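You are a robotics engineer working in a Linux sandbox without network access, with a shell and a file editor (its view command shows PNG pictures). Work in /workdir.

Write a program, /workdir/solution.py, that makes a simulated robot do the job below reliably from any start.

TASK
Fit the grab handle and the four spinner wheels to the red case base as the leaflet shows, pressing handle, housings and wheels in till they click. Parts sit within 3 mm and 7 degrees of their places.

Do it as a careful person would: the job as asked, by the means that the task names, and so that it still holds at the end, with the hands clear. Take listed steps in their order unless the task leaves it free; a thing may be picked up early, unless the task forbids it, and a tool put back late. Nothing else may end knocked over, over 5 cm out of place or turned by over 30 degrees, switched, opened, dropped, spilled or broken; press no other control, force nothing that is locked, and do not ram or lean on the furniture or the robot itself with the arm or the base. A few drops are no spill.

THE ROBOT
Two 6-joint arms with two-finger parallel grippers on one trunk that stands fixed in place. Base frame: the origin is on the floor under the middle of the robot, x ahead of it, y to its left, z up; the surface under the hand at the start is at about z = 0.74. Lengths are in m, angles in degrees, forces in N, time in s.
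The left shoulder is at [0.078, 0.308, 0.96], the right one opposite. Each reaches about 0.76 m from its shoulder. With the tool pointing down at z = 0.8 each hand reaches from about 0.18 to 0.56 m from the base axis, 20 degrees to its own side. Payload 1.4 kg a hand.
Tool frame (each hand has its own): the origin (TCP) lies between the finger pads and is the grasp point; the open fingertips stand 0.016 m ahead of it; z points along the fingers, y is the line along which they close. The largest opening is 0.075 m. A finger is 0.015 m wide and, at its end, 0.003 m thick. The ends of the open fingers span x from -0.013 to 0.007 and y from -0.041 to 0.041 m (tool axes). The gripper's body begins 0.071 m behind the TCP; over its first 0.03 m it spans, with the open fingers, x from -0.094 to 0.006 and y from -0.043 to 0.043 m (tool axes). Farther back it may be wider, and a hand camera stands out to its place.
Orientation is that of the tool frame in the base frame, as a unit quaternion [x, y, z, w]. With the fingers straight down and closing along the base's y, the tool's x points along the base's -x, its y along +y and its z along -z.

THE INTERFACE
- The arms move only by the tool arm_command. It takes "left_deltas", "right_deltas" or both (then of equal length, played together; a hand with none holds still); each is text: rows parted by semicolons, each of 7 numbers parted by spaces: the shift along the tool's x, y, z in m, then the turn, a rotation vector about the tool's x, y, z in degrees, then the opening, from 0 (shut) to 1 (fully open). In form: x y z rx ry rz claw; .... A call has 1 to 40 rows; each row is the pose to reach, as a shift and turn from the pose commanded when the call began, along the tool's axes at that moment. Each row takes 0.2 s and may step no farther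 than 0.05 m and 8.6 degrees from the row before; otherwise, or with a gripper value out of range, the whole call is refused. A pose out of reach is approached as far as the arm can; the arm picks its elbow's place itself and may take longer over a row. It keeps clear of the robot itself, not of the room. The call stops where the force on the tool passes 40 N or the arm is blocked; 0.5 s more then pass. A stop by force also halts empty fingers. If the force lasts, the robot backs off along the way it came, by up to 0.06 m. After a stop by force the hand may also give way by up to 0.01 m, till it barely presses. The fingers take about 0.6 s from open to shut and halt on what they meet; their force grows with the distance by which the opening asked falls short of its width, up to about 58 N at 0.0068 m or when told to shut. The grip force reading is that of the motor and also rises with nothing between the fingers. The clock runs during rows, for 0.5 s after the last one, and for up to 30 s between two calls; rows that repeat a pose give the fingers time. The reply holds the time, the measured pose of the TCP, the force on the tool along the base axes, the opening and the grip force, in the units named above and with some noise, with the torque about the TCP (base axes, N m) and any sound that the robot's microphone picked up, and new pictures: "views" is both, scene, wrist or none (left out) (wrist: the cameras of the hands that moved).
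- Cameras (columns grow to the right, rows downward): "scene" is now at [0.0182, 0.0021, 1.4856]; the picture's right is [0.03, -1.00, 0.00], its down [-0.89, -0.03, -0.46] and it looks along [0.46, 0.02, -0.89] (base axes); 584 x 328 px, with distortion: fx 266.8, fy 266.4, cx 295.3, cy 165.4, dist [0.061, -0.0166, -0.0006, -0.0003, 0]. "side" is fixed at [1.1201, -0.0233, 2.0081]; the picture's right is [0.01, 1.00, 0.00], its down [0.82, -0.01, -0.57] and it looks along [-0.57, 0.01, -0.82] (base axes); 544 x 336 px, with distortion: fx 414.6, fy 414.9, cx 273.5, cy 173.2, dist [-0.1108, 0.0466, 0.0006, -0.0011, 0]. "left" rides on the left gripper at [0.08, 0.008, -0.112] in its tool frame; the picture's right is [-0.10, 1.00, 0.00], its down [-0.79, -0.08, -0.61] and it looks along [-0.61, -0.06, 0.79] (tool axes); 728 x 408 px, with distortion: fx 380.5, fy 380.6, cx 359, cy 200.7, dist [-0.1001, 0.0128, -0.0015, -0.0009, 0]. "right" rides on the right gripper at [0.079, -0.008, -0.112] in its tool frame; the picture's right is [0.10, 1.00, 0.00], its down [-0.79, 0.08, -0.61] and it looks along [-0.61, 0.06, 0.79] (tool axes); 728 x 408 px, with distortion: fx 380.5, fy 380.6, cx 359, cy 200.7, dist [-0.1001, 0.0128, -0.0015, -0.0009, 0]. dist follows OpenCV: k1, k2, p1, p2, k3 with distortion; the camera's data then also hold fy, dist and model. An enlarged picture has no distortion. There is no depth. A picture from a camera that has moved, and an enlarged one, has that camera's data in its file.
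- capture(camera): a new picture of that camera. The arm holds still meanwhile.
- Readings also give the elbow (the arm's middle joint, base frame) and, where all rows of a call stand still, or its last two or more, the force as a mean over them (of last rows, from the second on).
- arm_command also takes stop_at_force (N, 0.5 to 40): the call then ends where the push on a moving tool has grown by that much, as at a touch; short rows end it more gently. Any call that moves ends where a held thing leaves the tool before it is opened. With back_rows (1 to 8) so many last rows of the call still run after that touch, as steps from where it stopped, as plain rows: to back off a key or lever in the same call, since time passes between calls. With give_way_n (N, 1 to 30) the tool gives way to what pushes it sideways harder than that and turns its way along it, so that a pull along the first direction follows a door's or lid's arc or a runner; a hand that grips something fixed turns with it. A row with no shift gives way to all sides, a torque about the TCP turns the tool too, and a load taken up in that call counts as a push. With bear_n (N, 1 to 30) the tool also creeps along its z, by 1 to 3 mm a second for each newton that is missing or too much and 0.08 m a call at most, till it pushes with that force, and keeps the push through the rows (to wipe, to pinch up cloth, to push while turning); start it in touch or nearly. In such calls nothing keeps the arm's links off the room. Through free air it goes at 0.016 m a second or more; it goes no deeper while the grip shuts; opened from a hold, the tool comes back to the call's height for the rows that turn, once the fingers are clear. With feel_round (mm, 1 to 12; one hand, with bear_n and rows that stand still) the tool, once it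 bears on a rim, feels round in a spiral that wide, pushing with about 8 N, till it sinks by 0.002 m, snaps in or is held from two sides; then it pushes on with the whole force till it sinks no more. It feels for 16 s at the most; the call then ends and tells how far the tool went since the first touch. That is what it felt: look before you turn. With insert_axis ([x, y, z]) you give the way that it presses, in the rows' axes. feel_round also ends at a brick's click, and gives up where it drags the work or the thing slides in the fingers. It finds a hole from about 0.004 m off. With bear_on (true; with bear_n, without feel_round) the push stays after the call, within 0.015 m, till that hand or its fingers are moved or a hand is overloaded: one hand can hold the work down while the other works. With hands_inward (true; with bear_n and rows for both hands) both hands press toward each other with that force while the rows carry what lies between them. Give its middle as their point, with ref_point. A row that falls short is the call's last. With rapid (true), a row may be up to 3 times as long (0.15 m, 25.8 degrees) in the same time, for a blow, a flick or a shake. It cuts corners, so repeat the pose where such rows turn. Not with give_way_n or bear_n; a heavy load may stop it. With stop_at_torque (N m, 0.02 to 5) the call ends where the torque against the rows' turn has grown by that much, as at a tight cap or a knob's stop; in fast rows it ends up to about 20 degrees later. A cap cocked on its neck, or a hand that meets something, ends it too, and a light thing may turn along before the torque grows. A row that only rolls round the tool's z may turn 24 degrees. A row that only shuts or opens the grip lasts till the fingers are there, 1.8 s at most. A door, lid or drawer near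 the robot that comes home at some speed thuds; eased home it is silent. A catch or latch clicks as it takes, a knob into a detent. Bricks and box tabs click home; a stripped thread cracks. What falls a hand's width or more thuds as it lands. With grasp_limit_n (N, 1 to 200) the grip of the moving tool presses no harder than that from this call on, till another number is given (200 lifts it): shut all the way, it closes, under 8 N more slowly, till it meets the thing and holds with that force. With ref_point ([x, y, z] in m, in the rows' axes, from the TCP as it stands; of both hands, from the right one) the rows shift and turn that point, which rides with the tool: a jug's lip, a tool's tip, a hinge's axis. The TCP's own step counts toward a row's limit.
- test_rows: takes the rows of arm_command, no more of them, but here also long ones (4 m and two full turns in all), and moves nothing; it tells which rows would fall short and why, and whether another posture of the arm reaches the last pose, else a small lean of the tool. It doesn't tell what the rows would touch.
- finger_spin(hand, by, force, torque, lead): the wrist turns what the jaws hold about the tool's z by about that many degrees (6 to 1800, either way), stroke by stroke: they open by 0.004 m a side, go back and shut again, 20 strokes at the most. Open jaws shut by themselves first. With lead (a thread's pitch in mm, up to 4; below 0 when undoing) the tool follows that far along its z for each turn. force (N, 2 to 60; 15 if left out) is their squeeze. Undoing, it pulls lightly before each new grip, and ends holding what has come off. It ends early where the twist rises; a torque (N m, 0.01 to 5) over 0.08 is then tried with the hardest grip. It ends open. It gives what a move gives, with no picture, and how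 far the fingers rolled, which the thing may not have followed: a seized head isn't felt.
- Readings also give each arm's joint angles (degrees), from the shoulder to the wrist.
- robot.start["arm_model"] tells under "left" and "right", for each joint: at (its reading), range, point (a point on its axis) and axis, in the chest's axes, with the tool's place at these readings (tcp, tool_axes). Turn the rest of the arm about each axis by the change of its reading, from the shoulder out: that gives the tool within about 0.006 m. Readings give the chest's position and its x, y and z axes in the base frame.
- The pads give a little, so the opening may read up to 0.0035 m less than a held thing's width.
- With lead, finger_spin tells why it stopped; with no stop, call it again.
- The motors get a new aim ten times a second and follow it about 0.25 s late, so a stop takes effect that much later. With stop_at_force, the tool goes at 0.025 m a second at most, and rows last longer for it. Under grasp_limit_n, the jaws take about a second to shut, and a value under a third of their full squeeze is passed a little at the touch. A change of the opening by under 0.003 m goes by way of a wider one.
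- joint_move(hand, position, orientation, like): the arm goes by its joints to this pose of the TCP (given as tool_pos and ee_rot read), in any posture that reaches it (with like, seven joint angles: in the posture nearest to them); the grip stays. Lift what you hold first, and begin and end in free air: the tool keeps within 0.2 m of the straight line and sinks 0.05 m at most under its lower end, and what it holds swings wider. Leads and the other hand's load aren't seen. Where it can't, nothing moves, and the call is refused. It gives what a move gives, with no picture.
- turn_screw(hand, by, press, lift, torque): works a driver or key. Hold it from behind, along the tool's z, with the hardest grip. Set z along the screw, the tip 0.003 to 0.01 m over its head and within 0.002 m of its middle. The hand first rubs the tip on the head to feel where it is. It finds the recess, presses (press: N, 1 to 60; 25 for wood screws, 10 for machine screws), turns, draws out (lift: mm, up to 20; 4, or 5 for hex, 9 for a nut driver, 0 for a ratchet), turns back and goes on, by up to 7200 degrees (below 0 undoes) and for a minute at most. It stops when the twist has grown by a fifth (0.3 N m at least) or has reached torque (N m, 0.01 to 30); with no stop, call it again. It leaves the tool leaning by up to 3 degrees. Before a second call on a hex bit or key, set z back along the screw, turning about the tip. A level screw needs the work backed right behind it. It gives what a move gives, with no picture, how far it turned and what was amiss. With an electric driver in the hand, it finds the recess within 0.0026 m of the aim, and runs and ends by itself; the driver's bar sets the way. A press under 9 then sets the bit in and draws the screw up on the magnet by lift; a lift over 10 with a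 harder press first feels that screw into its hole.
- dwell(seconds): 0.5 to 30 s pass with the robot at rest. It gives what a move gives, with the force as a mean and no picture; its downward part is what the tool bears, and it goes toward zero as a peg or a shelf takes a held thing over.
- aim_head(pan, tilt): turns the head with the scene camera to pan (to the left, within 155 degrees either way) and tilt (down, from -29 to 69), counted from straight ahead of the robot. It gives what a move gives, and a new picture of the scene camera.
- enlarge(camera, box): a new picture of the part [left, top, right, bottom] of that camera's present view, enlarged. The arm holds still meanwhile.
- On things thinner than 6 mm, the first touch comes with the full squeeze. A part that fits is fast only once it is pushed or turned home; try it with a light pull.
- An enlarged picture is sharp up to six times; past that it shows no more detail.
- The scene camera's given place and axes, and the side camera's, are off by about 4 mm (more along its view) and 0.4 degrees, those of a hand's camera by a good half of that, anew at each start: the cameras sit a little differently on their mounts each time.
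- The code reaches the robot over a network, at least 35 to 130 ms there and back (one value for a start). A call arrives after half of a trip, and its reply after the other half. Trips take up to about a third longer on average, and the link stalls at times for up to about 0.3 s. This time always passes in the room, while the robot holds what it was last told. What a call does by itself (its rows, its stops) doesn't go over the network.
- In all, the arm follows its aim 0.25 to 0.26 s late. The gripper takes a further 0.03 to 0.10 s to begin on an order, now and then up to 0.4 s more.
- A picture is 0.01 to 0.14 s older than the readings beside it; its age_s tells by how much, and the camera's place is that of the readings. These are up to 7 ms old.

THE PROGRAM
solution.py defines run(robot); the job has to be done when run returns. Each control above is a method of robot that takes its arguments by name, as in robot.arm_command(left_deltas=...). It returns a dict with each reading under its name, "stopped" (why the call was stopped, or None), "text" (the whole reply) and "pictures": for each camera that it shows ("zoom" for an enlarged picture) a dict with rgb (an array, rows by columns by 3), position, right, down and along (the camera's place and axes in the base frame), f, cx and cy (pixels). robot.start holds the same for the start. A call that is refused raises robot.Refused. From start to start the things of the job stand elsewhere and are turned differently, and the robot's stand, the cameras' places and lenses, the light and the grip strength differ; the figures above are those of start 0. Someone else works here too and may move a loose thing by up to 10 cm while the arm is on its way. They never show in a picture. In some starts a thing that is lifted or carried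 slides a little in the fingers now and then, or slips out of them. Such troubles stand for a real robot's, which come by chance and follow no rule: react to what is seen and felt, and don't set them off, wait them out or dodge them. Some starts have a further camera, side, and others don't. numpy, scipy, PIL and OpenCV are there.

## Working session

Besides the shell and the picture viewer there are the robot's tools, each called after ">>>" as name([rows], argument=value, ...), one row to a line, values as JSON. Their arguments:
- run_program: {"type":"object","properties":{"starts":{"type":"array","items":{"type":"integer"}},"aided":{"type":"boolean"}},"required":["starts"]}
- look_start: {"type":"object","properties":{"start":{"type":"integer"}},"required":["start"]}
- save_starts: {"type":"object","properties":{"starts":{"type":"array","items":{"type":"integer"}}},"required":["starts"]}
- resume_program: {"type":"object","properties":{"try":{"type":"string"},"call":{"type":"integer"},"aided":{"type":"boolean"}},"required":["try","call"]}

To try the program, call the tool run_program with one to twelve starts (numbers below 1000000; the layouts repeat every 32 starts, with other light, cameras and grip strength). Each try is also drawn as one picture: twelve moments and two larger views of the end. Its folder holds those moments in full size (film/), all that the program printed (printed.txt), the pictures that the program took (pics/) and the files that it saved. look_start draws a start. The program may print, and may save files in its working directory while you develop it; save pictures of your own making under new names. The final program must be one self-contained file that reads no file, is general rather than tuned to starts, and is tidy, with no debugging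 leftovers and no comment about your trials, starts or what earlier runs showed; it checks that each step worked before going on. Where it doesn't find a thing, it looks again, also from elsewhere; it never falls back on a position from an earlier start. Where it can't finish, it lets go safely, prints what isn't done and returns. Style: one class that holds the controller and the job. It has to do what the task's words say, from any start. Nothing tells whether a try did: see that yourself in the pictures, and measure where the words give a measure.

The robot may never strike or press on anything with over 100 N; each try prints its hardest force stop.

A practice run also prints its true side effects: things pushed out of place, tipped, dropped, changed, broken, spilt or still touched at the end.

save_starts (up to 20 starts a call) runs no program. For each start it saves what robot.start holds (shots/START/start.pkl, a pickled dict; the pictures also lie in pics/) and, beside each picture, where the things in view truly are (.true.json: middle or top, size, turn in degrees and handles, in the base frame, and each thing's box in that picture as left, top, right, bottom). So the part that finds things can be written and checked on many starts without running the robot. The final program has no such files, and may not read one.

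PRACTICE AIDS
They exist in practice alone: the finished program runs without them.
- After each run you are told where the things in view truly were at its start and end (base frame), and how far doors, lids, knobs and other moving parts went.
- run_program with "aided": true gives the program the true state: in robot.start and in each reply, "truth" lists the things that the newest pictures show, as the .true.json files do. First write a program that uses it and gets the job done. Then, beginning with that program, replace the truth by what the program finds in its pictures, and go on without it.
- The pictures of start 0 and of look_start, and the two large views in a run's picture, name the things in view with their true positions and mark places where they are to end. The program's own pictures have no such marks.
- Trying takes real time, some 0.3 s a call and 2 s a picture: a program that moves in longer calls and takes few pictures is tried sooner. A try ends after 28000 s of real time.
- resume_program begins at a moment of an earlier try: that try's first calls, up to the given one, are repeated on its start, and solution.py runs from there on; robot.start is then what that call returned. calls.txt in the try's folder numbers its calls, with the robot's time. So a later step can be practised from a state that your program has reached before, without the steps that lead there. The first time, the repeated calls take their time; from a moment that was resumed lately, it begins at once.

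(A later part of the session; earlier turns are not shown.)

```bash
cd /workdir && cat dev/build.py && sed -n 1,420p src/g_control.py
```

```text
"""dev: build.py final -> solution.py is the real program; build.py debug [module] -> solution.py is a frozen copy plus the logging subclass"""
import glob,sys
code='\n\n'.join(open(f).read().rstrip('\n')+'\n' for f in sorted(glob.glob('/workdir/src/[a-z]_*.py')))
if sys.argv[1]=='debug': code+='\n\n'+''.join(open('/workdir/dev/%s.py'%m).read() for m in ['log']+sys.argv[2:])
open('/workdir/solution.py','w').write(code); compile(code,'solution.py','exec'); print(len(code.split('\n')),'lines')
# ---------------------------------------------------------------- the controller and the job

HEAD_FIELD = np.array([-1, -0.31, 0.9, 0.45])
WRIST_BOX = [100, 0, 620, 292]
WRIST_CAMERA = {hand: pose(rz((90 + 5.62 * side) * DEG) @ rx(-37.74 * DEG), (0.08, 0.008 * side, -0.112))
                for hand, side in SIDE.items()}
STIFFNESS = np.array([80, 80, 80, 10, 10, 10.0])
FRICTION_LAG = np.radians([0.3, 0.7, 0.45, 0.45, 0.45, 0.45])
STICK_SLIP = np.radians([0.15, 0.2, 0.25, 0.13, 0.12, 0.1])

# The filter's state has rows of six: the base's twist, then for each arm its joints' offsets, gains and play,
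# the twists of its root and its camera, and a drift of the tool that fades as the arm moves on.
ARM_ROWS = {'left': slice(1, 7), 'right': slice(7, 13)}
ARM_SCATTER = np.array([[2 * DEG] * 6, [0.012] * 6, np.radians([0.2, 0.03, 0.03, 0.03, 0.1, 0.1]),
                        [7 * MM] * 3 + [0.6 * DEG] * 3, [2 * MM, 2 * MM, 3.5 * MM] + [0.25 * DEG] * 3,
                        [0.8 * MM] * 3 + [0.2 * DEG] * 3])
MID_JOINTS = np.radians([0, 25, 90, 55, 0, 0])
MID_TABLE = pose(p=(0.4, 0, 0.8))

BASE_OUTLOOKS = ((-40, 0, 0.36), (0, 20, 0.3), (-75, 10, 0.3), (-20, 5, 0.3), (-55, 20, 0.33), (10, 0, 0.33))
SWINGS = np.radians(np.arange(-105, 106, 15))
MOST_MOVES, MOST_SETBACKS_IN_A_ROW = 110, 14


def require(condition, trouble):
    """Breaks off the present move; the job goes on from a new survey."""
    if not condition:
        raise RuntimeError(trouble)


def looking_at(hand, target, yaw, tilt, distance):
    """The tool pose that has a target in the middle of the wrist view; yaw counts toward the hand's own side."""
    R, mount = rz(yaw * SIDE[hand] * DEG) @ ry(np.pi - tilt * DEG), WRIST_CAMERA[hand]
    return pose(R, target - R @ apply(mount, distance * rx(14 * DEG)[:, 2]))


class Assembler:
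    def __init__(self, robot):
        self.robot = robot
        self.troubles = (RuntimeError, ValueError, robot.Refused)
        self.reading = robot.start
        self.aim = {hand: self.joints(hand) for hand in SIDE}
        self.opening = {hand: FULL_OPENING for hand in SIDE}
        self.lag = {hand: np.array([-FRICTION_LAG, FRICTION_LAG]) for hand in SIDE}
        self.state = np.zeros((13, 6))
        self.cover = np.diag(np.vstack([np.zeros(6), ARM_SCATTER, ARM_SCATTER]).ravel() ** 2)
        self.last_look = dict(self.aim)
        self.tiles = []
        self.base_origin = None
        self.label = 0.0
        self.things = []
        self.clicks = np.zeros(len(STACK_PLACES), int)
        self.swivels = np.zeros(len(STACK_PLACES))
        self.held = None
        self.stance = None
        self.rescues = 8
        self.chance = np.random.default_rng(0)
        self.maps = {}
        self.room = Record(field=None, roots=None, offsets=None, table=None, clutter=None, mishaps=[])

    # ------------------------------------------------------------ readings and the arms' true places

    def call(self, control, **arguments):
        reply = getattr(self.robot, control)(**arguments)
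        if 'left_tool_pos' in reply:
            self.reading = reply
        self.count_clicks(str(reply.get('heard')))
        return reply

    def count_clicks(self, heard):
        """Books catches that snap in or pop out to the stack that a hand is nearest to."""
        snaps, pops = heard.count('snap'), heard.count('pop')
        if (snaps or pops) and self.base_origin is not None:
            stack = stack_of(min((inv(self.base()) @ self.tool(hand) for hand in SIDE), key=lambda T: norm(T[:3, 3])))
            self.clicks[stack] = max(self.clicks[stack] + snaps - pops, 0)
            if snaps and self.held:
                self.held.fast_on = self.held.item.kind.seats[stack % self.held.item.kind.count]

    def joints(self, hand):
        """The joint readings, sharpened by the finer reading of the tool's place."""
        a, side = self.reading[hand + '_joint angles'], SIDE[hand]
        q = np.radians([-side * a[0], a[1], a[3], a[4], side * (a[5] - 90), -side * a[6]])
        J, miss = jacobian(hand, q, np.zeros(3))[:3], self.reading[hand + '_tool_pos'] - tool_pose(hand, q)[:3, 3]
        return q + J.T @ np.linalg.solve(J @ J.T + 0.002 * np.eye(3), miss)

    def links(self, hand, state=None):
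        """The joint readings, less the play that each joint has taken up on its last way."""
        q, play = self.joints(hand), (self.state if state is None else state)[ARM_ROWS[hand]][2]
        return q - play * np.tanh((self.aim[hand] - q) / (0.15 * DEG))

    def tool(self, hand, state=None):
        offset, gain, *_, drift = (self.state if state is None else state)[ARM_ROWS[hand]]
        q = self.links(hand, state)
        return nudge(self.root(hand, state) @ tool_pose(hand, q + offset + gain * (q - MID_JOINTS)), drift)

    def root(self, hand, state=None):
        return nudge(MID_TABLE, (self.state if state is None else state)[ARM_ROWS[hand]][3]) @ inv(MID_TABLE)

    def mount(self, hand, state=None):
        return nudge(WRIST_CAMERA[hand], (self.state if state is None else state)[ARM_ROWS[hand]][4])

    def camera(self, hand, state=None):
        return self.tool(hand, state) @ self.mount(hand, state)

    def base(self, state=None):
        return nudge(self.base_origin, (self.state if state is None else state)[0])

    def readings_at(self, hand, q):
        """What the joints read, play aside, when they truly stand at some angles."""
        offset, gain = self.state[ARM_ROWS[hand]][:2]
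        return (q - offset + gain * MID_JOINTS) / (1 + gain)

    def solve(self, hand, T):
        """The joint readings at which the tool truly stands at T."""
        drift = nudge(np.eye(4), self.state[ARM_ROWS[hand]][5])
        return self.readings_at(hand, joints_for(hand, inv(self.root(hand)) @ T @ inv(drift)))

    # ------------------------------------------------------------ moving

    def send(self, hand, aims):
        """Commands a row of joint aims."""
        while len(aims):
            twists = twist_to(tool_pose(hand, self.aim[hand]), tool_pose(hand, aims[:40]))
            twists = twists[np.maximum.accumulate(norm(twists[:, 3:], axis=1)) < 150 * DEG]
            rows = np.c_[twists[:, :3], twists[:, 3:] / DEG, np.full(len(twists), self.opening[hand] / FULL_OPENING)]
            text = ';'.join(' '.join(f'{value:.6f}' for value in row) for row in rows)
            reply = self.call('arm_command', views='none', **{hand + '_deltas': text})
            stop = 'out of reach' if 'out of reach' in reply['text'] else reply['stopped']
            self.aim[hand], aims = self.joints(hand) if stop else aims[len(rows) - 1], aims[len(rows):]
            require(not stop, f'the {hand} arm stopped: {stop}')

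    def fix_aim(self, hand):
        """Makes the commanded pose known again, by commanding the present one. Only in free air."""
        T = tool_pose(hand, self.joints(hand))
        with suppress(self.robot.Refused):
            q = self.joints(hand)
            self.call('joint_move', hand=hand, position=T[:3, 3].tolist(), like=self.reading[hand + '_joint angles'],
                      orientation=Rotation.from_matrix(T[:3, :3]).as_quat().tolist())
            self.aim[hand] = q

    def follow(self, hand, goals):
        """Leads the joints through goals, making up for their friction and play; a joint with no way to go rests."""
        leads = self.lag[hand] + np.outer((-1, 1), self.state[ARM_ROWS[hand]][2])
        first = at = self.links(hand)
        aim, aims, way = self.aim[hand], [], np.zeros(6)
        for goal in np.clip(goals, *(JOINT_RANGE + (2 * DEG, -2 * DEG)).T):
            goes = np.abs(goal - at) > 0.04 * DEG
            way = np.where(goes, np.sign(goal - at), way)
            aim, at = np.where(goes, goal + np.where(way > 0, leads[1], leads[0]), aim), np.where(goes, goal, at)
            aims.append(aim)
        self.send(hand, paced(hand, self.aim[hand], aims))
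        lag = self.aim[hand] - self.joints(hand)
        learnt = ((at - first) * way > 1.5 * DEG) & (np.abs(lag) < 3 * FRICTION_LAG)
        self.lag[hand] += 0.25 * (learnt & (way == [[-1], [1]])) * (lag - self.lag[hand])

    def glide(self, hand, *poses, pace=0.015):
        """Moves the tool in straight lines through some poses."""
        steps = [straight_line(A, B, pace) for A, B in zip([self.tool(hand), *poses], poses)]
        self.follow(hand, self.solve(hand, np.vstack(steps)))

    def travel(self, hand, goal):
        """Moves the tool to a pose by the joints, over whatever is in the way."""
        load = apply(self.held.grip, self.held.item.kind.points[::60]) if self.holds(hand) else np.zeros((1, 3))
        way = route(self.map_room(), hand, self.tool(hand), goal, self.reading[hand + '_width'], load)
        require(way is not None, f'no free way for the {hand} arm')
        self.follow(hand, self.readings_at(hand, way))

    def set_opening(self, hand, opening):
        self.opening[hand] = min(opening, FULL_OPENING)
        self.send(hand, self.aim[hand][None])

    def trim(self, hand, T, point, slack, tries=4):
        """Small steps of as few joints as will do, till a point of the tool is as near its goal as slack allows.

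        slack is the covariance of the errors that may stay, in the robot's axes. Gives the error in those terms.
        """
        weight, last = np.linalg.cholesky(inv(slack)).T, np.inf
        for attempt in range(tries + 1):
            now = self.tool(hand)
            error = weight @ np.r_[apply(T, point) - apply(now, point), rotvec(T[:3, :3] @ now[:3, :3].T)]
            J = weight @ jacobian(hand, self.joints(hand), point)
            steps = [use * (np.linalg.pinv(J * use) @ error) for use in product((0, 1), repeat=6)]
            step = min(steps, key=lambda s: np.sum((error - J @ s) ** 2) + np.sum((J * STICK_SLIP * (s != 0)) ** 2))
            blocked = norm(error) > max(3, 0.75 * last) and last > 3
            if norm(error) < 1 or attempt == tries or blocked or not step.any():
                return norm(error)
            last = norm(error)
            self.follow(hand, (self.links(hand) + step)[None])

    def press(self, hand, point, force):
        """Aims the soft joints so that a point of the tool bears down with a force."""
        q = self.joints(hand)
        bend = -force * jacobian(hand, q, point)[2] / STIFFNESS
        aim = q + bend + np.tanh(bend / FRICTION_LAG) * FRICTION_LAG
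        self.send(hand, np.vstack([joint_line(hand, self.aim[hand], aim, 0.01), aim]))

    def ease(self, hand):
        """Takes the strain off the joints; a stop on the way does that too."""
        with suppress(RuntimeError):
            self.send(hand, joint_line(hand, self.aim[hand], self.joints(hand), 0.015))

    # ------------------------------------------------------------ seeing with a hand's camera

    def wrist_view(self, hand):
        view = make_view(self.call('enlarge', camera=hand, box=WRIST_BOX)['pictures']['zoom'])
        q = self.joints(hand)
        kept = 0.97 * np.exp(-norm(q - self.last_look[hand]) / (25 * DEG))
        self.last_look[hand] = q
        drift = np.arange(6) + 6 * (ARM_ROWS[hand].stop - 1)
        self.state.ravel()[drift] *= kept
        self.cover[drift] *= kept
        self.cover[:, drift] *= kept
        self.cover[drift, drift] += (1 - kept ** 2) * ARM_SCATTER[5] ** 2
        view.hand, view.pose = hand, self.camera(hand)
        view.fingers = finger_shape(self.reading[hand + '_width'], pad=1.0)
        view.screens = [apply(inv(self.mount(hand)), view.fingers.faces)]
        return view

    def forecast(self, predict):
        """A pose that depends on the filter's state, its derivative and its covariance."""
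        T = predict(self.state)
        steps = 1e-5 * np.eye(self.state.size).reshape(-1, *self.state.shape)
        J = 1e5 * twist_to(T, np.array([predict(self.state + step) for step in steps])).T
        return T, J, J @ self.cover @ J.T + spread(0.1 * MM, 0.03 * DEG)

    def learn(self, view, shape, predict, least, guesses=1):
        """Fits a shape about where the filter expects it in a view; updates the filter if the fit has that support."""
        before = self.state
        T, J, cover = self.forecast(predict)
        for twist in [np.zeros(6), *np.random.default_rng(0).multivariate_normal(np.zeros(6), 2 * cover, guesses - 1)]:
            found = fit_shape(view, shape, nudge(T, twist), cover, view.screens, passes=4)
            if found.support >= least:
                break
        else:
            return False
        for _ in range(2):
            gain = self.cover @ J.T @ inv(cover)
            self.state = before + (gain @ (twist_to(T, found.pose) + J @ (self.state - before).ravel())).reshape(-1, 6)
            T, J, cover = self.forecast(predict)
        gain = self.cover @ J.T @ inv(cover)
        self.cover = self.cover - gain @ (cover - inv(inv(cover) + found.information)) @ gain.T
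        view.pose = self.camera(view.hand)
        return True

    def see_fingers(self, view):
        bare = Record(**{**vars(view), 'screens': []})
        return self.learn(bare, finger_shape(self.reading[view.hand + '_width']),
                          lambda state: inv(self.mount(view.hand, state)), 0.5)

    def loosen_base(self, shift):
        self.cover[:6, :6] += np.diag([shift, shift, 0, 0, 0, shift / 0.2]) ** 2

    def work(self, leaving=None):
        """The shape of the base with the parts on it, or with all but one."""
        parts = [moved(item.kind.shape, self.seat_of(item)) for item in self.seated() if item is not leaving]
        return solid(BASE.shape, *parts)

    def see_base(self, view, guesses=1):
        return self.learn(view, self.work(), lambda state: inv(self.camera(view.hand, state)) @ self.base(state),
                          0.38, guesses)

    def see_held(self, view):
        """Measures how the held part sits in the fingers, between which it may have slid or swung."""
        shape, mount = self.held.item.kind.shape, self.mount(view.hand)
        screens = [*view.screens, apply(inv(view.pose) @ self.base(), self.work().faces)]

        def fit(grip, shift, swing, passes):
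            cover = spread((shift, 0.6 * shift, shift), (1.5 * DEG, swing, 1.5 * DEG), inv(grip) @ PADS)
            return fit_shape(view, shape, inv(mount) @ grip, cover, screens, passes)
        found = fit(self.held.grip, 1.2 * MM, 2 * DEG, 4)
        swung, twisted = (PADS @ pose(turns) @ inv(PADS) @ self.held.grip for turns in (ry(SWINGS), rz(SWINGS / 2)))
        rolled = (swung[2:-2, None] @ pose(rz(AROUND[::2]))).reshape(-1, 4, 4)
        for grips in (swung, twisted, rolled)[:2 + (self.held.item.kind is FORK)]:
            if found.support < 0.85 * max(self.held.support, 0.45):
                best = max((fit(grip, 4 * MM, 8 * DEG, 3) for grip in grips), key=lambda other: other.support)
                best = fit(mount @ best.pose, 1.2 * MM, 2 * DEG, 4)
                found = best if best.support > 1.12 * found.support else found
        self.held.support = found.support * (found.support > 0.33)
        if self.held.support:
            self.held.grip = mount @ found.pose
            view.screens = [*view.screens, apply(found.pose, shape.faces)]

    def see_steady(self, hand):
        """A view in which the held part sits much as it did before."""
        view, before = self.wrist_view(hand), self.held.grip
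        self.see_held(view)
        slid, name = twist_to(before, self.held.grip), self.held.item.kind.name
        require(self.held.support, f'can\'t make out the {name} in the hand')
        require(norm(slid[:3]) < 7 * MM and norm(slid[3:]) < 10 * DEG, f'the {name} slid in the fingers')
        return view

    def see_work(self, hand):
        """One look at the held part and the base together. From some sides the base is out of the picture."""
        view = self.see_steady(hand)
        self.loosen_base(0.2 * MM)
        if len(edge_samples(view, self.work(), inv(view.pose) @ self.base(), view.screens).edge) > 90:
            self.find_base(view)

    def find_base(self, view):
        """Fits the base; if need be, with more doubt about the arm's joints and the base's place."""
        offsets = np.arange(6) + 6 * ARM_ROWS[view.hand].start
        for doubt in (1, 2):
            if self.see_base(view):
                return
            self.cover[offsets, offsets] += (0.4 * doubt * DEG) ** 2
            self.loosen_base(3 * doubt * MM)
        require(self.see_base(view, 8), 'the base isn\'t where it was')

    def see_part(self, view, item, T, cover):
        """The pose of a part that should be near T, and the support for it."""
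        others = [apply(inv(view.pose) @ self.place(other), other.kind.shape.faces) for other in self.things
                  if other is not item and other.kind is not LEAFLET]
        found = fit_shape(view, item.kind.shape, inv(view.pose) @ T, cover, [*view.screens, *others], passes=4)
        return Record(pose=view.pose @ found.pose, support=found.support)

    # ------------------------------------------------------------ what is where

    def seated(self, stack=None):
        """The parts on the base, or on one of its stacks, from the bottom up."""
        parts = [item for item in self.things if item.seat is not None and stack in (None, stack_of(item.seat))]
        return sorted(parts, key=lambda item: item.seat[2, 3])

    def loose(self):
        return [item for item in self.things if item.kind in PARTS and item.seat is None]

    def swivel_of(self, item):
        return self.swivels[stack_of(item.seat)] * (item.kind in SWIVELLING)

    def seat_of(self, item):
        return swivelled(item.seat, self.swivel_of(item))

    def note_swivel(self, item, yaw):
        if item.kind in SWIVELLING:
            self.swivels[stack_of(item.seat)] = (yaw + np.pi) % (2 * np.pi) - np.pi

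    def place(self, item):
        return item.pose if item.seat is None else self.base() @ self.seat_of(item)

    def placed(self, wanted=lambda item: True):
        """The kinds and poses of all things, or of some."""
        return [(item.kind, self.place(item)) for item in self.things if wanted(item)]

    def clicks_owed(self, stack):
        return sum(item.kind.clicks for item in self.seated(stack)) - self.clicks[stack]

    def fitted(self, item):
        """Whether a part needs no more work. The top part of a stack answers for those under it."""
        if item.seat is None:
            return False
        stack = stack_of(item.seat)
        home = self.clicks_owed(stack) <= 0 and abs(self.swivel_of(item)) < 4 * DEG
        return home or item is not self.seated(stack)[-1]

    def left_to_fit(self, kind):
        return kind.count - sum(item.kind is kind and self.fitted(item) for item in self.things)

    def missing(self, kind):
        items = self.things + ([self.held.item] if self.held else [])
        return kind.count - sum(item.kind is kind for item in items)

    def forget(self, item):
        self.things = [other for other in self.things if other is not item]

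    def holds(self, hand):
        return self.held is not None and self.held.hand == hand

    # ------------------------------------------------------------ surveying the table

    def park(self, hand):
        if self.room.field is None:
            self.follow(hand, joint_line(hand, self.joints(hand), PARKED[hand], 0.04))
        elif self.holds(hand):
            self.travel(hand, pose(ry(np.pi), (0.34, 0.36 * SIDE[hand], 0.89)))
        elif norm(self.joints(hand) - PARKED[hand]) > 12 * DEG:
            self.travel(hand, tool_pose(hand, PARKED[hand]))
            self.fix_aim(hand)

    def head_view(self):
        if not self.tiles:
            self.tiles = tiles_of(self.call('aim_head', pan=0, tilt=56)['pictures']['scene'], HEAD_FIELD)
        pictures = [self.call('enlarge', camera='scene', box=box)['pictures']['zoom'] for box in self.tiles]
        view = make_view(joined(pictures, HEAD_FIELD))
        prepare_search(view, np.any([arm_mask(view, hand, self.joints(hand)) for hand in SIDE], axis=0))
        return view

    def level_under(self, point):
        """The height of what a part at a point rests on."""
        return TABLE_Z + max((item.kind.top for item in self.things if covers(item, point)), default=0)

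    def level_at(self, view, pixel):
        """The height of what a part that shows at a pixel rests on: the table, if it can be there."""
        level = self.level_under(ground(view, pixel, TABLE_Z + 17 * MM))
        return self.level_under(ground(view, pixel, level + 12 * MM))

    def track(self, view, kinds):
        """Checks that the loose things of some kinds are still in their places, and looks for those that aren't."""
        for item in [item for item in self.things if item.kind in kinds and item.seat is None]:
            fit = examine(view, item.kind, item.pose)
            if fit.quality > max(0.2, 0.7 * item.quality) and fit.in_sight > 0.5:
                level = self.level_under(apply(item.pose, item.kind.middle)) if item.kind in PARTS else TABLE_Z
                item.pose, item.quality = set_down(view, item.kind, fit.pose, level), fit.quality
            elif fit.in_sight > 0.5:
                self.forget(item)
                continue
            account_for(view, item.kind, item.pose)
        self.find(view, kinds)

    def find(self, view, kinds):
        wanted = [kind for kind in kinds for _ in range(self.missing(kind))]
        for fit in search(view, wanted, self.level_at if kinds[0] in PARTS else lambda *_: TABLE_Z):
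            self.things.append(Record(kind=fit.kind, pose=fit.pose, quality=fit.quality, seat=None))

    def shows_seated(self, view, base, item, swivels):
        """Whether the head's view shows a part on its seat at one of some swivels; the base's pose is the view's."""
        screens, fits = [apply(base, self.work(leaving=item).faces)], []
        for swivel in swivels if item.kind in SWIVELLING else [0]:
            T = swivelled(item.seat, swivel)
            cover = level_spread(T, 0.7 * MM, 1.5 * MM, 1 * DEG, 4 * DEG)
            found = fit_shape(view, item.kind.shape, base @ T, cover, screens)
            fits.append((found.support, swivel + yaw_between(T, inv(base) @ found.pose)))
```

```bash
cd /workdir && sed -n 420,720p src/g_control.py
```

```text
            fits.append((found.support, swivel + yaw_between(T, inv(base) @ found.pose)))
        support, swivel = max(fits)
        if support > 0.28 and abs(swivel - self.swivel_of(item)) > (4.5 if item.kind is WHEEL else 9) * DEG:
            self.note_swivel(item, swivel)
        return support > 0.28

    def audit(self, view):
        """Checks that the top part of each stack is still there, and whether a missing part sits on it."""
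        cover = resting_spread(BASE, self.base_origin)
        base = fit_shape(view, self.work(), inv(view.pose) @ self.base_origin, cover, view.screens)
        for stack, kinds in enumerate(STACK_KINDS):
            column = pixels_of(view, apply(self.base_origin, STACK_PLACES[stack] + np.outer((0, 0.07), Z_AXIS)))
            if base.support < 0.28 or view.veiled[widened(filled([column], view.size), 41)].any():
                continue
            parts, shows = self.seated(stack), partial(self.shows_seated, view, base.pose)
            if parts and not (shows(parts[-1], [self.swivel_of(parts[-1])]) or shows(parts[-1], AROUND)):
                self.forget(parts[-1])
            elif len(parts) < len(kinds) and self.missing(kinds[len(parts)]):
                seat = kinds[len(parts)].seats[stack % 4]
                item = Record(kind=kinds[len(parts)], pose=self.base() @ seat, quality=0.0, seat=seat)
                if shows(item, AROUND):
                    self.things.append(item)

    def note_base(self):
        """Takes the base's place from the survey, keeping its front and what the filter has learnt."""
        require(not self.missing(BASE), 'can\'t find the base')
        T = next(item.pose for item in self.things if item.kind is BASE)
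        T = pose(rz(np.arctan2(T[1, 0], T[0, 0])), (*T[:2, 3], TABLE_Z))
        if self.base_origin is None:
            self.base_origin = T
        T = T @ pose(rz(np.pi * (T[:3, 0] @ self.base_origin[:3, 0] < 0)))
        moved_by = norm(twist_to(self.base_origin, T) * (1, 1, 1, 0.2, 0.2, 0.2))
        if moved_by > 2 * MM:
            self.base_origin = T
            self.loosen_base(min(moved_by, 3 * MM))

    def survey(self):
        for hand in SIDE:
            self.park(hand)
        view = self.head_view()
        if self.seated():
            self.audit(view)
        bare = view.screens
        for item in self.seated():
            T = self.base_origin @ self.seat_of(item)
            account_for(view, item.kind, T)
            view.screens = [*view.screens, apply(inv(view.pose) @ T, item.kind.shape.faces)]
        self.track(view, [BASE])
        self.note_base()
        view.screens = [*bare, view.screens[-1]]
        for kinds in ([LEAFLET], STANDS, [HANDLE, HOUSING, WHEEL], [FORK]):
            self.track(view, kinds)
        self.room.table, self.room.clutter = table_map(view)
        self.maps = {}
        self.map_room()
        return view

    def room_with(self, things):
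        return Record(**{**vars(self.room), 'field': distance_field(relief(self.room.clutter, things))})

    def map_room(self, leaving=None):
        """Works out the clearances for the things as they stand, or as if one of them weren't there."""
        things = self.placed(lambda item: item is not leaving)
        key = b''.join(T.tobytes() for _, T in things)
        if key not in self.maps:
            self.maps = dict([*self.maps.items()][-1:]) | {key: self.room_with(things).field}
        self.room.field, self.room.roots = self.maps[key], {hand: self.root(hand) for hand in SIDE}
        self.room.offsets = {hand: self.state[ARM_ROWS[hand]][0] for hand in SIDE}
        return self.room

    def look_from(self, hand, target, outlooks):
        """Takes a wrist view of a target from the first outlook (yaw, tilt, distance) with room and a clear sight."""
        poses = np.array([looking_at(hand, target, *outlook) for outlook in outlooks])
        free = stance_risks(self.room, hand, poses, np.full(len(poses), WIDEST_GRIP)) < 3
        sights = np.linspace(target, (poses @ WRIST_CAMERA[hand])[:, :3, 3], 40)[6:]
        if free.any():
            clear = clearance(self.room.field, sights).min(axis=0) > 8 * MM
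            self.travel(hand, poses[np.argmax(free * (1 + clear))])
            return self.wrist_view(hand)

    def calibrate(self, hand):
        """Looks at the base from several sides, to learn the arm's errors and which side the label is on."""
        seen = 0
        for yaw, tilt, distance in BASE_OUTLOOKS:
            outlooks = [(yaw, tilt + more, distance * share) for more in (0, 10, 20) for share in (1, 0.9)]
            view = self.look_from(hand, self.base()[:3, 3] + (0, 0.05 * SIDE[hand], 0.05), outlooks)
            if view and not seen:
                self.see_fingers(view)
            if view and self.see_base(view, 20):
                self.label += label_vote(view, self.base())
                seen += 1
            if seen == 3:
                return self.park(hand)
        require(seen > 1, f'the {hand} hand\'s camera can\'t make out the base')

    def face_label(self):
        """Turns the base's axes so that its label faces -y."""
        require(abs(self.label) > 0.1, 'can\'t tell which side of the base has the label')
        if self.label < 0:
            signs = np.r_[-1, -1, 1, -1, -1, 1, np.ones(self.state.size - 6)]
            self.base_origin = self.base_origin @ pose(rz(np.pi))
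            self.state, self.cover = self.state * signs.reshape(-1, 6), self.cover * np.outer(signs, signs)
            self.label = -self.label

    def search_in(self, view, spot, kind):
        """Looks afresh for the loose parts of a kind about a spot on the table; tells whether it found any."""
        prepare_search(view, silhouette(view, view.fingers, self.tool(view.hand)))
        for item in self.things:
            if item.kind is kind and item.seat is None and norm(item.pose[:2, 3] - spot) < 0.03:
                self.forget(item)
            else:
                account_for(view, item.kind, self.place(item))
        count = len(self.things)
        self.find(view, [kind])
        for item in self.things[count:]:
            item.quality = 0.0
        return len(self.things) > count

    def search_at(self, hand, spot, kind):
        outlooks = list(product((0, -40, 40, -80, 80), (0, -15, 15, 30), (0.3, 0.36)))
        view = self.look_from(hand, np.r_[spot, TABLE_Z], self.chance.permutation(outlooks))
        if view:
            self.search_in(view, spot, kind)

    def look_around(self, kind):
        """Takes a close look at the loose parts of a kind, and seeks missing ones with the hands' cameras."""
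        places = [item.pose[:2, 3] for item in self.things if item.kind is kind and item.seat is None]
        for k, spot in enumerate([*places, *search_spots(self.room, self.chance)[:, :2]]):
            hand, other = sorted(SIDE, key=lambda hand: -spot[1] * SIDE[hand])
            if k < len(places) or self.missing(kind):
                self.park(other)
                self.search_at(hand, spot, kind)

    # ------------------------------------------------------------ planning a move

    def stations(self, item, relay):
        """Where a part can go: free seats, the far ones first; if need be, places to take a new grip at."""
        kind, base = item.kind, self.base()
        taken = [stack_of(other.seat) for other in self.seated() if other.kind is kind and other is not item]
        seats = [seat for seat in kind.seats if stack_of(seat) not in taken]
        far = max((base @ seat)[0, 3] for seat in seats)
        stations = [Record(pose=base @ swivelled(seat, swivel), seat=seat, swivel=swivel, final=swivel == 0,
                           toll=20 * (far - (base @ seat)[0, 3]) + RELAY_RISK * (swivel != 0))
                    for seat in seats for swivel in (AROUND if kind is FORK else [0])]
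        return stations + (table_stations(kind, free_spots(self.room)) if relay else [])

    def ways_in(self, item, hands, skew):
        """The risk of taking up a part, for each hand and grip."""
        grips, T = item.kind.grips, self.place(item)
        poses, widths = askew(T @ grips.poses, grips.widths, skew)
        risks = np.array([stance_risks(self.map_room(leaving=item), hand, poses, grips.widths) for hand in hands])
        if skew and np.isfinite(risks).any():
            risks = np.maximum(risks, [stance_risks(self.map_room(), hand, poses, widths) for hand in hands])
            risks += 3 + abs(skew) / (12 * DEG) + 2 * grips.risks
        return risks

    def plan_for(self, item, stations, ahead):
        """The best way to take up a part, given the risk to come for each hand and grip."""
        best = NO_PLAN
        for skew in [0, *SKEWS * (item.seat is None)]:
            way_in = self.ways_in(item, SIDE, skew)
            hand, grip = np.unravel_index(np.argmin(way_in + ahead), ahead.shape)
            if way_in[hand, grip] + ahead[hand, grip] < best.risk:
                best = Record(action=self.carry, item=item, hand=list(SIDE)[hand], grip=item.kind.grips.poses[grip],
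                              skew=skew, stations=stations, ahead=ahead[hand], way_in=way_in[hand, grip],
                              risk=way_in[hand, grip] + ahead[hand, grip])
            if item.seat is not None or np.isfinite(best.risk) and best.way_in < FAIR_RISK:
                break
        return best

    def plan_in_place(self, item):
        """The best way to grip a seated part so as to press it home, and to swivel it toward where it should point."""
        swivel = self.swivel_of(item) - np.clip(self.swivel_of(item), -MOST_SWIVEL, MOST_SWIVEL)
        goal, grips = self.base() @ swivelled(item.seat, swivel), item.kind.grips
        plan = self.plan_for(item, [], grips.risks + weigh(self.map_room(leaving=item), SIDE, goal[None], grips)[0])
        return Record(**{**vars(plan), 'action': self.reseat, 'swivel': swivel})

    def plan_move(self, item, relay):
        if item.seat is not None and (item.kind.clicks or abs(self.swivel_of(item)) < MOST_SWIVEL):
            return self.plan_in_place(item)
        room, grips = self.map_room(leaving=item), item.kind.grips
        stations = self.stations(item, relay)
        return self.plan_for(item, stations, grips.risks + plan_ahead(room, grips, stations))

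    def plan_push(self, item, later):
        """The best way to push a part to where it is easier to grip; later is the room as it will be by then."""
        kind, best, widths = item.kind, NO_PLAN, np.full(len(LEANS), PUSH_OPENING)
        present, room = self.room_with(self.placed()), self.map_room(leaving=item)
        shifts = free_shifts(room, kind, item.pose)
        if not len(shifts):
            return best
        onward = least_risks(later, kind, shifted(item.pose, shifts)) + 10 * norm(shifts, axis=1)
        onward += PUSH_RISK * (3 if kind is HANDLE or kind is WHEEL else 1)
        for k, hand in product(np.argsort(onward), SIDE):
            if onward[k] < best.risk:
                stances = pushing_stances(kind, item.pose, unit(shifts[k]))
                risks = stance_risks(present, hand, stances, widths)
                for share in np.linspace(0.25, 1, 4):
                    use = risks + onward[k] < best.risk
                    under_way = shifted(stances[use], share * shifts[k])
                    risks[use] = np.maximum(risks[use], stance_risks(room, hand, under_way, widths[use]))
                risks += onward[k] + 3 * np.abs(stances[:, :3, 1] @ unit(shifts[k]))
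                if risks.min() < best.risk:
                    best = Record(action=self.push, item=item, hand=hand, stance=stances[risks.argmin()],
                                  shift=shifts[k], risk=risks.min())
        return best

    def plan_fetch(self, item, later, crowded):
        """The best way to set a part down clear of all else (crowded), where it will be easy to grip later."""
        grips, stations = item.kind.grips, table_stations(item.kind, free_spots(crowded))
        if not stations:
            return NO_PLAN
        poses = np.array([station.pose for station in stations])
        for station, risk in zip(stations, least_risks(later, item.kind, poses)):
            station.onward = station.toll - RELAY_RISK + risk
        onward = np.array([station.onward for station in stations])[:, None, None]
        plan = self.plan_for(item, stations, grips.risks + np.min(weigh(crowded, SIDE, poses, grips) + onward, axis=0))
        return Record(**{**vars(plan), 'risk': plan.way_in + RELAY_RISK})

    def plan_freeing(self, item, fitted, neighbours=2):
        """The best step toward an easy grip on a loose part once some kinds are fitted.

        That may be to leave it (no action), to carry or push it away, or first to carry away one of its neighbours.
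        """
        seats = [(kind, self.base() @ seat) for kind in fitted for seat in kind.seats]
        later = self.room_with(seats + self.placed(lambda other: other.kind not in fitted and other is not item))
        best = Record(action=None, risk=least_risks(later, item.kind, item.pose[None])[0])
        if best.risk < FAIR_RISK:
            return best
        crowded = self.room_with(seats + self.placed())
        best = min(best, self.plan_fetch(item, later, crowded), key=risk_of)
        if best.risk > HIGH_RISK:
            best = min(best, self.plan_push(item, later), key=risk_of)
        others = [other for other in self.loose() if other is not item]
        for other in sorted(others, key=lambda other: norm(other.pose[:2, 3] - item.pose[:2, 3]))[:neighbours]:
            fetch = self.plan_fetch(other, later, crowded) if best.risk > HIGH_RISK else NO_PLAN
            if fetch.risk < best.risk:
                self.forget(other)
                fetch.risk += self.plan_freeing(item, fitted, 0).risk
                self.things.append(other)
                best = min(best, fetch, key=risk_of)
        return best

    def plan_rescue(self):
        """The easiest way to move out one of the parts that the fitted parts would later hem in, or None."""
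        plans = [self.plan_freeing(item, PARTS[:PARTS.index(item.kind) + 1]) for item in self.loose()
                 if near(self.base(), BASE, item.pose)]
        return min((plan for plan in plans if plan.action), key=risk_of, default=None)

    def plan(self, kind):
        """The least risky next move for a part of a kind that isn't fitted yet, or None."""
        items = [item for item in self.things if item.kind is kind and not self.fitted(item)]
        best = NO_PLAN
        for relay, item in product((False, True), sorted(items, key=lambda item: item.seat is None)):
            if best.risk > FAIR_RISK * (1 + relay):
                best = min(best, self.plan_move(item, relay), key=risk_of)
        for item in [best.item] if np.isfinite(best.risk) else items:
            if item.seat is None and best.way_in > HIGH_RISK:
                step = self.plan_freeing(item, [])
                if step.action and step.risk < best.way_in:
                    return step
        return best if np.isfinite(best.risk) else None

    def choose_station(self, stations):
        """The best station for the part as it sits in the hand, with the symmetry that it goes there in."""
        kind, hand = self.held.item.kind, self.held.hand
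        poses = kind.symmetries @ inv(self.held.grip)
        grips = Record(poses=poses, widths=np.full(len(poses), self.held.width))
        risks = weigh(self.room, [hand], np.array([station.pose for station in stations]), grips)[:, 0]
        risks += np.array([[station.onward] for station in stations])
        station, symmetry = np.unravel_index(risks.argmin(), risks.shape)
        return (stations[station], kind.symmetries[symmetry]) if np.isfinite(risks.min()) else None

    # ------------------------------------------------------------ taking a part up

    def inspect(self, hand, item):
        """Looks at a part from above, and gives its pose. It must lie much as it was thought to."""
        view, T = self.wrist_view(hand), self.place(item)
        if item.seat is not None:
            self.find_base(view)
            T = self.place(item)
        found = self.see_part(view, item, T, level_spread(T, 5 * MM, 4 * MM, 5 * DEG, 6 * DEG))
        for guess in shifted(T, 16 * MM * rz(AROUND[::3]) @ X_AXIS):
            if found.support < 0.42:
                other = self.see_part(view, item, guess, level_spread(T, 7 * MM, 4 * MM, 5 * DEG, 6 * DEG))
                found = other if other.support > max(found.support + 0.04, 0.38) else found
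        if found.support < 0.35 and item.seat is None and not self.search_in(view, T[:2, 3], item.kind):
            self.search_at(hand, T[:2, 3], item.kind)
        require(found.support >= 0.35, f'the {item.kind.name} isn\'t where it was')
        return found.pose

    def choose_grip(self, plan, T):
        """The best grip close to the planned one, now that the part has been seen from near, and the opening for it."""
        item, grips = plan.item, plan.item.kind.grips
        turned = norm(twist_to(self.place(item) @ plan.grip, T @ grips.poses)[:, 3:], axis=1)
        was, now = apply(item.pose, item.kind.points), apply(T, item.kind.points)
        item.pose = shifted(T, (*(was - now).mean(axis=0)[:2], was[:, 2].min() - now[:, 2].min()))
        risks = self.ways_in(item, [plan.hand], plan.skew)[0] + plan.ahead + (turned / (20 * DEG)) ** 2
        risks[turned > 50 * DEG] = np.inf
        best = risks.argmin()
        require(np.isfinite(risks[best]), f'no room to grip the {item.kind.name}')
```

```bash
cd /workdir && sed -n 720,990p src/g_control.py
```

```text
        require(np.isfinite(risks[best]), f'no room to grip the {item.kind.name}')
        stance, width = askew(self.place(item) @ grips.poses[best], grips.widths[best], plan.skew)
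        widths = np.minimum(width + np.array([8, 4, 0]) * MM, WIDEST_GRIP)
        tight = stance_risks(self.room, plan.hand, np.tile(stance, (3, 1, 1)), widths)
        height = hand_room(self.room, plan.hand, posture(self.room, plan.hand, stance[None]), widths[:1])[1][0]
        grip = inv(T) @ raised(T @ grips.poses[best], max(1 * MM - height, 0))
        return grip, grips.widths[best], widths[np.argmin(tight + (0, 0.7, 2))] + 2 * LEAST_PLAY

    def grasp(self, plan):
        hand, item = plan.hand, plan.item
        self.stance = askew(self.place(item) @ plan.grip, 0, plan.skew)[0]
        self.opening[hand] = FULL_OPENING
        self.travel(hand, hovering(self.stance))
        T = self.inspect(hand, item)
        grip, width, self.opening[hand] = self.choose_grip(plan, T)
        back = backed(askew(T @ grip, 0, plan.skew)[0], BACK_OFF)
        self.glide(hand, raised(back, 0.02), back)
        found = self.see_part(self.wrist_view(hand), item, T, spread(2 * MM, 2 * DEG))
        require(found.support > 0.3, f'the {item.kind.name} isn\'t where it was')
        goal = askew(found.pose @ grip, 0, plan.skew)[0]
        self.glide(hand, backed(goal, 0.018), goal, pace=0.007)
        arrived = all(self.trim(hand, goal, np.zeros(3), spread(1.5 * MM, 2 * DEG), tries) < most
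                      for tries, most in ((0, 5), (2, 3.5)))
        self.room.mishaps += [self.stance] * (not arrived)
        require(arrived, f'can\'t get at the {item.kind.name}')
        tool = self.tool(hand)
        self.set_opening(hand, 0)
        reading = self.reading[hand + '_width']
        require(reading > 4 * MM if plan.skew else -6 * MM < reading - width < 2.5 * MM, f'missed the {item.kind.name}')
        self.forget(item)
        self.held = Record(item=item, hand=hand, grip=inv(grip) if plan.skew else inv(tool) @ found.pose,
                           width=max(width, reading), support=0.55, origin=tool, fast_on=None)

    def carry(self, plan):
        self.grasp(plan)
        hand, tool = plan.hand, self.tool(plan.hand)
        self.glide(hand, raised(tool, 0.025), pace=0.008)
        self.glide(hand, raised(tool, HOVER))
        self.see_held(self.wrist_view(hand))
        self.deliver(plan.stations)

    def reseat(self, plan):
        self.grasp(plan)
        self.held.fast_on = plan.item.seat
        self.see_work(plan.hand)
        self.settle(plan.item.seat, plan.swivel)

    def push(self, plan):
        """Sets the fingertips down behind a part and pushes it over the table."""
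        hand, item, way, self.stance = plan.hand, plan.item, unit(plan.shift), plan.stance
        self.opening[hand] = 0.05
        self.travel(hand, hovering(shifted(plan.stance, 0.025 * way)))
        stance = shifted(plan.stance, centre_of(item.kind, self.inspect(hand, item)) - centre_of(item.kind, item.pose))
        self.set_opening(hand, PUSH_OPENING)
        self.glide(hand, raised(backed(stance, BACK_OFF), 0.02), backed(stance, BACK_OFF), stance, pace=0.008)
        miss = self.trim(hand, stance, FINGERTIPS, spread(2 * MM, 4 * DEG), 2)
        require(miss < 3.5, f'can\'t get behind the {item.kind.name}')
        end = shifted(stance, plan.shift + 10 * MM * way)
        self.glide(hand, end, pace=0.006)
        self.glide(hand, shifted(end, -8 * MM * way))
        self.withdraw(hand)
        item.pose, item.quality = shifted(item.pose, plan.shift), 0.0
        self.room.mishaps.append(plan.stance)

    # ------------------------------------------------------------ setting it down and fitting it

    def let_go(self, seat):
        hand, item = self.held.hand, self.held.item
        self.ease(hand)
        item.pose, item.quality, item.seat = self.tool(hand) @ self.held.grip, 0.0, seat
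        self.things.append(item)
        width, self.held = self.held.width, None
        self.set_opening(hand, width + 2 * LEAST_PLAY + 1 * MM)
        self.withdraw(hand)

    def withdraw(self, hand):
        back = backed(self.tool(hand), BACK_OFF)
        self.glide(hand, back, raised(back, HOVER / 2), pace=0.01)

    def put_down(self, T):
        """Sets the held part on the table, or lets it go just above where the fingers would touch first."""
        hand = self.held.hand
        self.travel(hand, raised(T, 0.04) @ inv(self.held.grip))
        if self.held.support:
            self.see_steady(hand)
        goal = T @ inv(self.held.grip)
        height = hand_room(self.room, hand, posture(self.room, hand, goal[None]), np.array([self.held.width]))[1][0]
        self.glide(hand, raised(goal, 0.01), pace=0.01)
        miss = self.trim(hand, raised(goal, 0.01), np.zeros(3), spread(3 * MM, 3 * DEG), 1)
        require(miss < (3 if self.held.support else 7), 'can\'t get down to the table')
        if miss < 3:
            self.glide(hand, raised(goal, -min(height + 1.5 * MM, 3 * MM)), pace=0.003)
        self.let_go(None)

    def off_seat(self, seat):
        """The held part's twist from a seat, in the base's axes."""
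        T = inv(self.base()) @ self.tool(self.held.hand) @ self.held.grip
        return np.r_[T[:3, 3] - seat[:3, 3], rotvec(T[:3, :3] @ seat[:3, :3].T)]

    def enter(self, seat, mouth):
        """Lines the held part up over a mouth and dips it in by the shoulder alone, so that no other joint slips."""
        hand, kind = self.held.hand, self.held.item.kind
        for attempt in range(4):
            point, goal = apply(self.held.grip, kind.tip), self.base() @ raised(seat, mouth) @ inv(self.held.grip)
            arc = jacobian(hand, self.joints(hand), point)[:, 1]
            dip = np.eye(6)[1] / -arc[2]
            start = self.root(hand) @ tool_pose(hand, joints_for(hand, inv(self.root(hand)) @ goal) - 4 * MM * dip)
            slack = spread(0.35 * kind.catch, 1.2 * DEG) + np.outer(arc, arc) * (2 * MM / arc[2]) ** 2
            if attempt == 0:
                self.glide(hand, start, pace=0.008)
                require(self.off_seat(seat)[2] < mouth + 12 * MM, f'the {kind.name} is held up on its way in')
            elif self.trim(hand, start, point, slack, 0) < 1.7:
                break
            self.trim(hand, start, point, slack, 3)
            self.see_work(hand)
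        for _ in range(2):
            over = self.off_seat(seat)[2] - mouth
            if over > -2 * MM:
                self.follow(hand, (self.links(hand) + (over + 3.5 * MM) * dip)[None])

    def push_home(self, seat):
        """Presses the held part down till it, and whatever has come loose under it, has clicked."""
        hand, kind = self.held.hand, self.held.item.kind

        def owed():
            return self.clicks_owed(stack_of(seat)) + kind.clicks > 0
        self.glide(hand, self.base() @ raised(seat, -1 * MM) @ inv(self.held.grip), pace=0.003)
        for force in (5, 10, 16, 23) if owed() else (3, 6, 10):
            height = self.off_seat(seat)[2]
            if height < -4.5 * MM or not owed() and (kind.clicks or height < 0.7 * MM):
                break
            self.press(hand, apply(self.held.grip, kind.tip), force)
        require(not (kind.clicks and owed()), f'the {kind.name} didn\'t click')
        if not kind.clicks:
            self.see_work(hand)
        require(self.off_seat(seat)[2] < 5 * MM, f'the {kind.name} didn\'t go in')

    def settle(self, seat, swivel):
        """Pushes the held part home, lets it go and measures how it sits."""
        hand, item = self.held.hand, self.held.item
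        self.push_home(swivelled(seat, swivel))
        self.let_go(seat)
        self.note_swivel(item, swivel)
        view = self.wrist_view(hand)
        self.loosen_base(1 * MM)
        self.find_base(view)
        T = self.place(item)
        found = self.see_part(view, item, T, level_spread(T, 1 * MM, 2 * MM, 1.5 * DEG, 5 * DEG))
        require(found.support > 0.3, f'can\'t see the {item.kind.name} in its place')
        self.note_swivel(item, swivel + yaw_between(T, found.pose))

    def insert(self, seat, swivel):
        hand, kind, goal = self.held.hand, self.held.item.kind, swivelled(seat, swivel)
        self.travel(hand, self.base() @ raised(goal, kind.mouths[0] + 0.045) @ inv(self.held.grip))
        self.see_work(hand)
        self.glide(hand, self.base() @ raised(goal, kind.mouths[0] + 0.015) @ inv(self.held.grip), pace=0.01)
        self.see_work(hand)
        for mouth in kind.mouths:
            self.enter(goal, mouth)
        self.settle(seat, swivel)

    def resting_places(self):
        """Stations on the table for the held part, lying as it did when it was taken up."""
        kind, T = self.held.item.kind, self.held.origin @ self.held.grip
        rest = pose(T[:3, :3], (*-(T[:3, :3] @ kind.middle)[:2], -(kind.points @ T[2, :3]).min()))
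        return [Record(pose=pose(rz(yaw), spot) @ rest, seat=None, final=False, onward=50)
                for yaw in AROUND for spot in free_spots(self.room)]

    def deliver(self, stations):
        """Takes the held part to the best station; to the table if it can't be made out in the hand."""
        self.map_room()
        choice = self.held.support and self.choose_station(stations) or self.choose_station(self.resting_places())
        require(choice, f'no place to put the {self.held.item.kind.name}')
        station, symmetry = choice
        self.stance = station.pose @ symmetry @ inv(self.held.grip)
        if station.seat is None:
            self.put_down(station.pose @ symmetry)
        else:
            self.insert(station.seat @ symmetry, station.swivel)

    # ------------------------------------------------------------ the job

    def recover(self):
        """Gets the hands clear after a setback. A part that is fast on its seat is left there."""
        if self.held and self.reading[self.held.hand + '_width'] < self.held.width / 2:
            self.held = None
        if self.held and self.held.fast_on is not None:
            self.let_go(self.held.fast_on)
        for hand in SIDE:
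            if norm(self.joints(hand) - PARKED[hand]) > 12 * DEG:
                self.ease(hand)
                if self.holds(hand):
                    self.glide(hand, raised(self.tool(hand), 0.04), pace=0.008)
                else:
                    self.set_opening(hand, max(self.opening[hand], self.reading[hand + '_width'] + 8 * MM))
                    self.withdraw(hand)
                self.fix_aim(hand)

    def move_one(self, kind):
        """Takes one part a step nearer to its seat."""
        if self.held:
            item = self.held.item
            self.see_held(self.wrist_view(self.held.hand))
            stations = self.stations(item, True)
            plan_ahead(self.room, item.kind.grips, stations)
            return self.deliver([station for station in stations if station.seat is None or item.kind is kind])
        plan = self.rescues and self.plan_rescue()
        self.rescues = self.rescues - 1 if plan else 0
        plan = plan or self.plan(kind)
        if plan is None:
            self.look_around(kind)
            self.survey()
            plan = self.plan(kind)
        require(plan, f'no {kind.name} is in sight and within reach')
        plan.action(plan)

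    def prepare(self):
        for hand in SIDE:
            self.fix_aim(hand)
        self.label = label_vote(self.survey(), self.base_origin)
        for hand in SIDE:
            self.calibrate(hand)
        self.face_label()

    def due(self):
        """The kind of part that is to be fitted next, or None."""
        return next((kind for kind in PARTS if self.left_to_fit(kind)), None)

    def run(self):
        setbacks, ready = 0, False
        for _ in range(MOST_MOVES):
            try:
                self.stance = None
                if not ready:
                    self.prepare()
                    ready = True
                self.survey()
                if self.due() is None:
                    break
                self.move_one(self.due())
                setbacks = 0
            except self.troubles as trouble:
                print('Setback:', trouble)
                setbacks += 1
                if self.stance is not None:
                    self.room.mishaps.append(self.stance)
                with suppress(*self.troubles):
                    self.recover()
                if setbacks == MOST_SETBACKS_IN_A_ROW:
                    break
        self.finish()

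    def finish(self):
        for _ in range(3):
            with suppress(*self.troubles):
                if self.held:
                    self.held.support = 0
                    self.room.mishaps += [self.stance] * (self.stance is not None)
                    self.deliver([])
        for hand in SIDE:
            with suppress(*self.troubles):
                self.park(hand)
        undone = [f'{self.left_to_fit(kind)} x {kind.name}' for kind in PARTS if self.left_to_fit(kind)]
        print('Not fitted: ' + ', '.join(undone) if undone else 'All parts are fitted.')


def run(robot):
    Assembler(robot).run()
```

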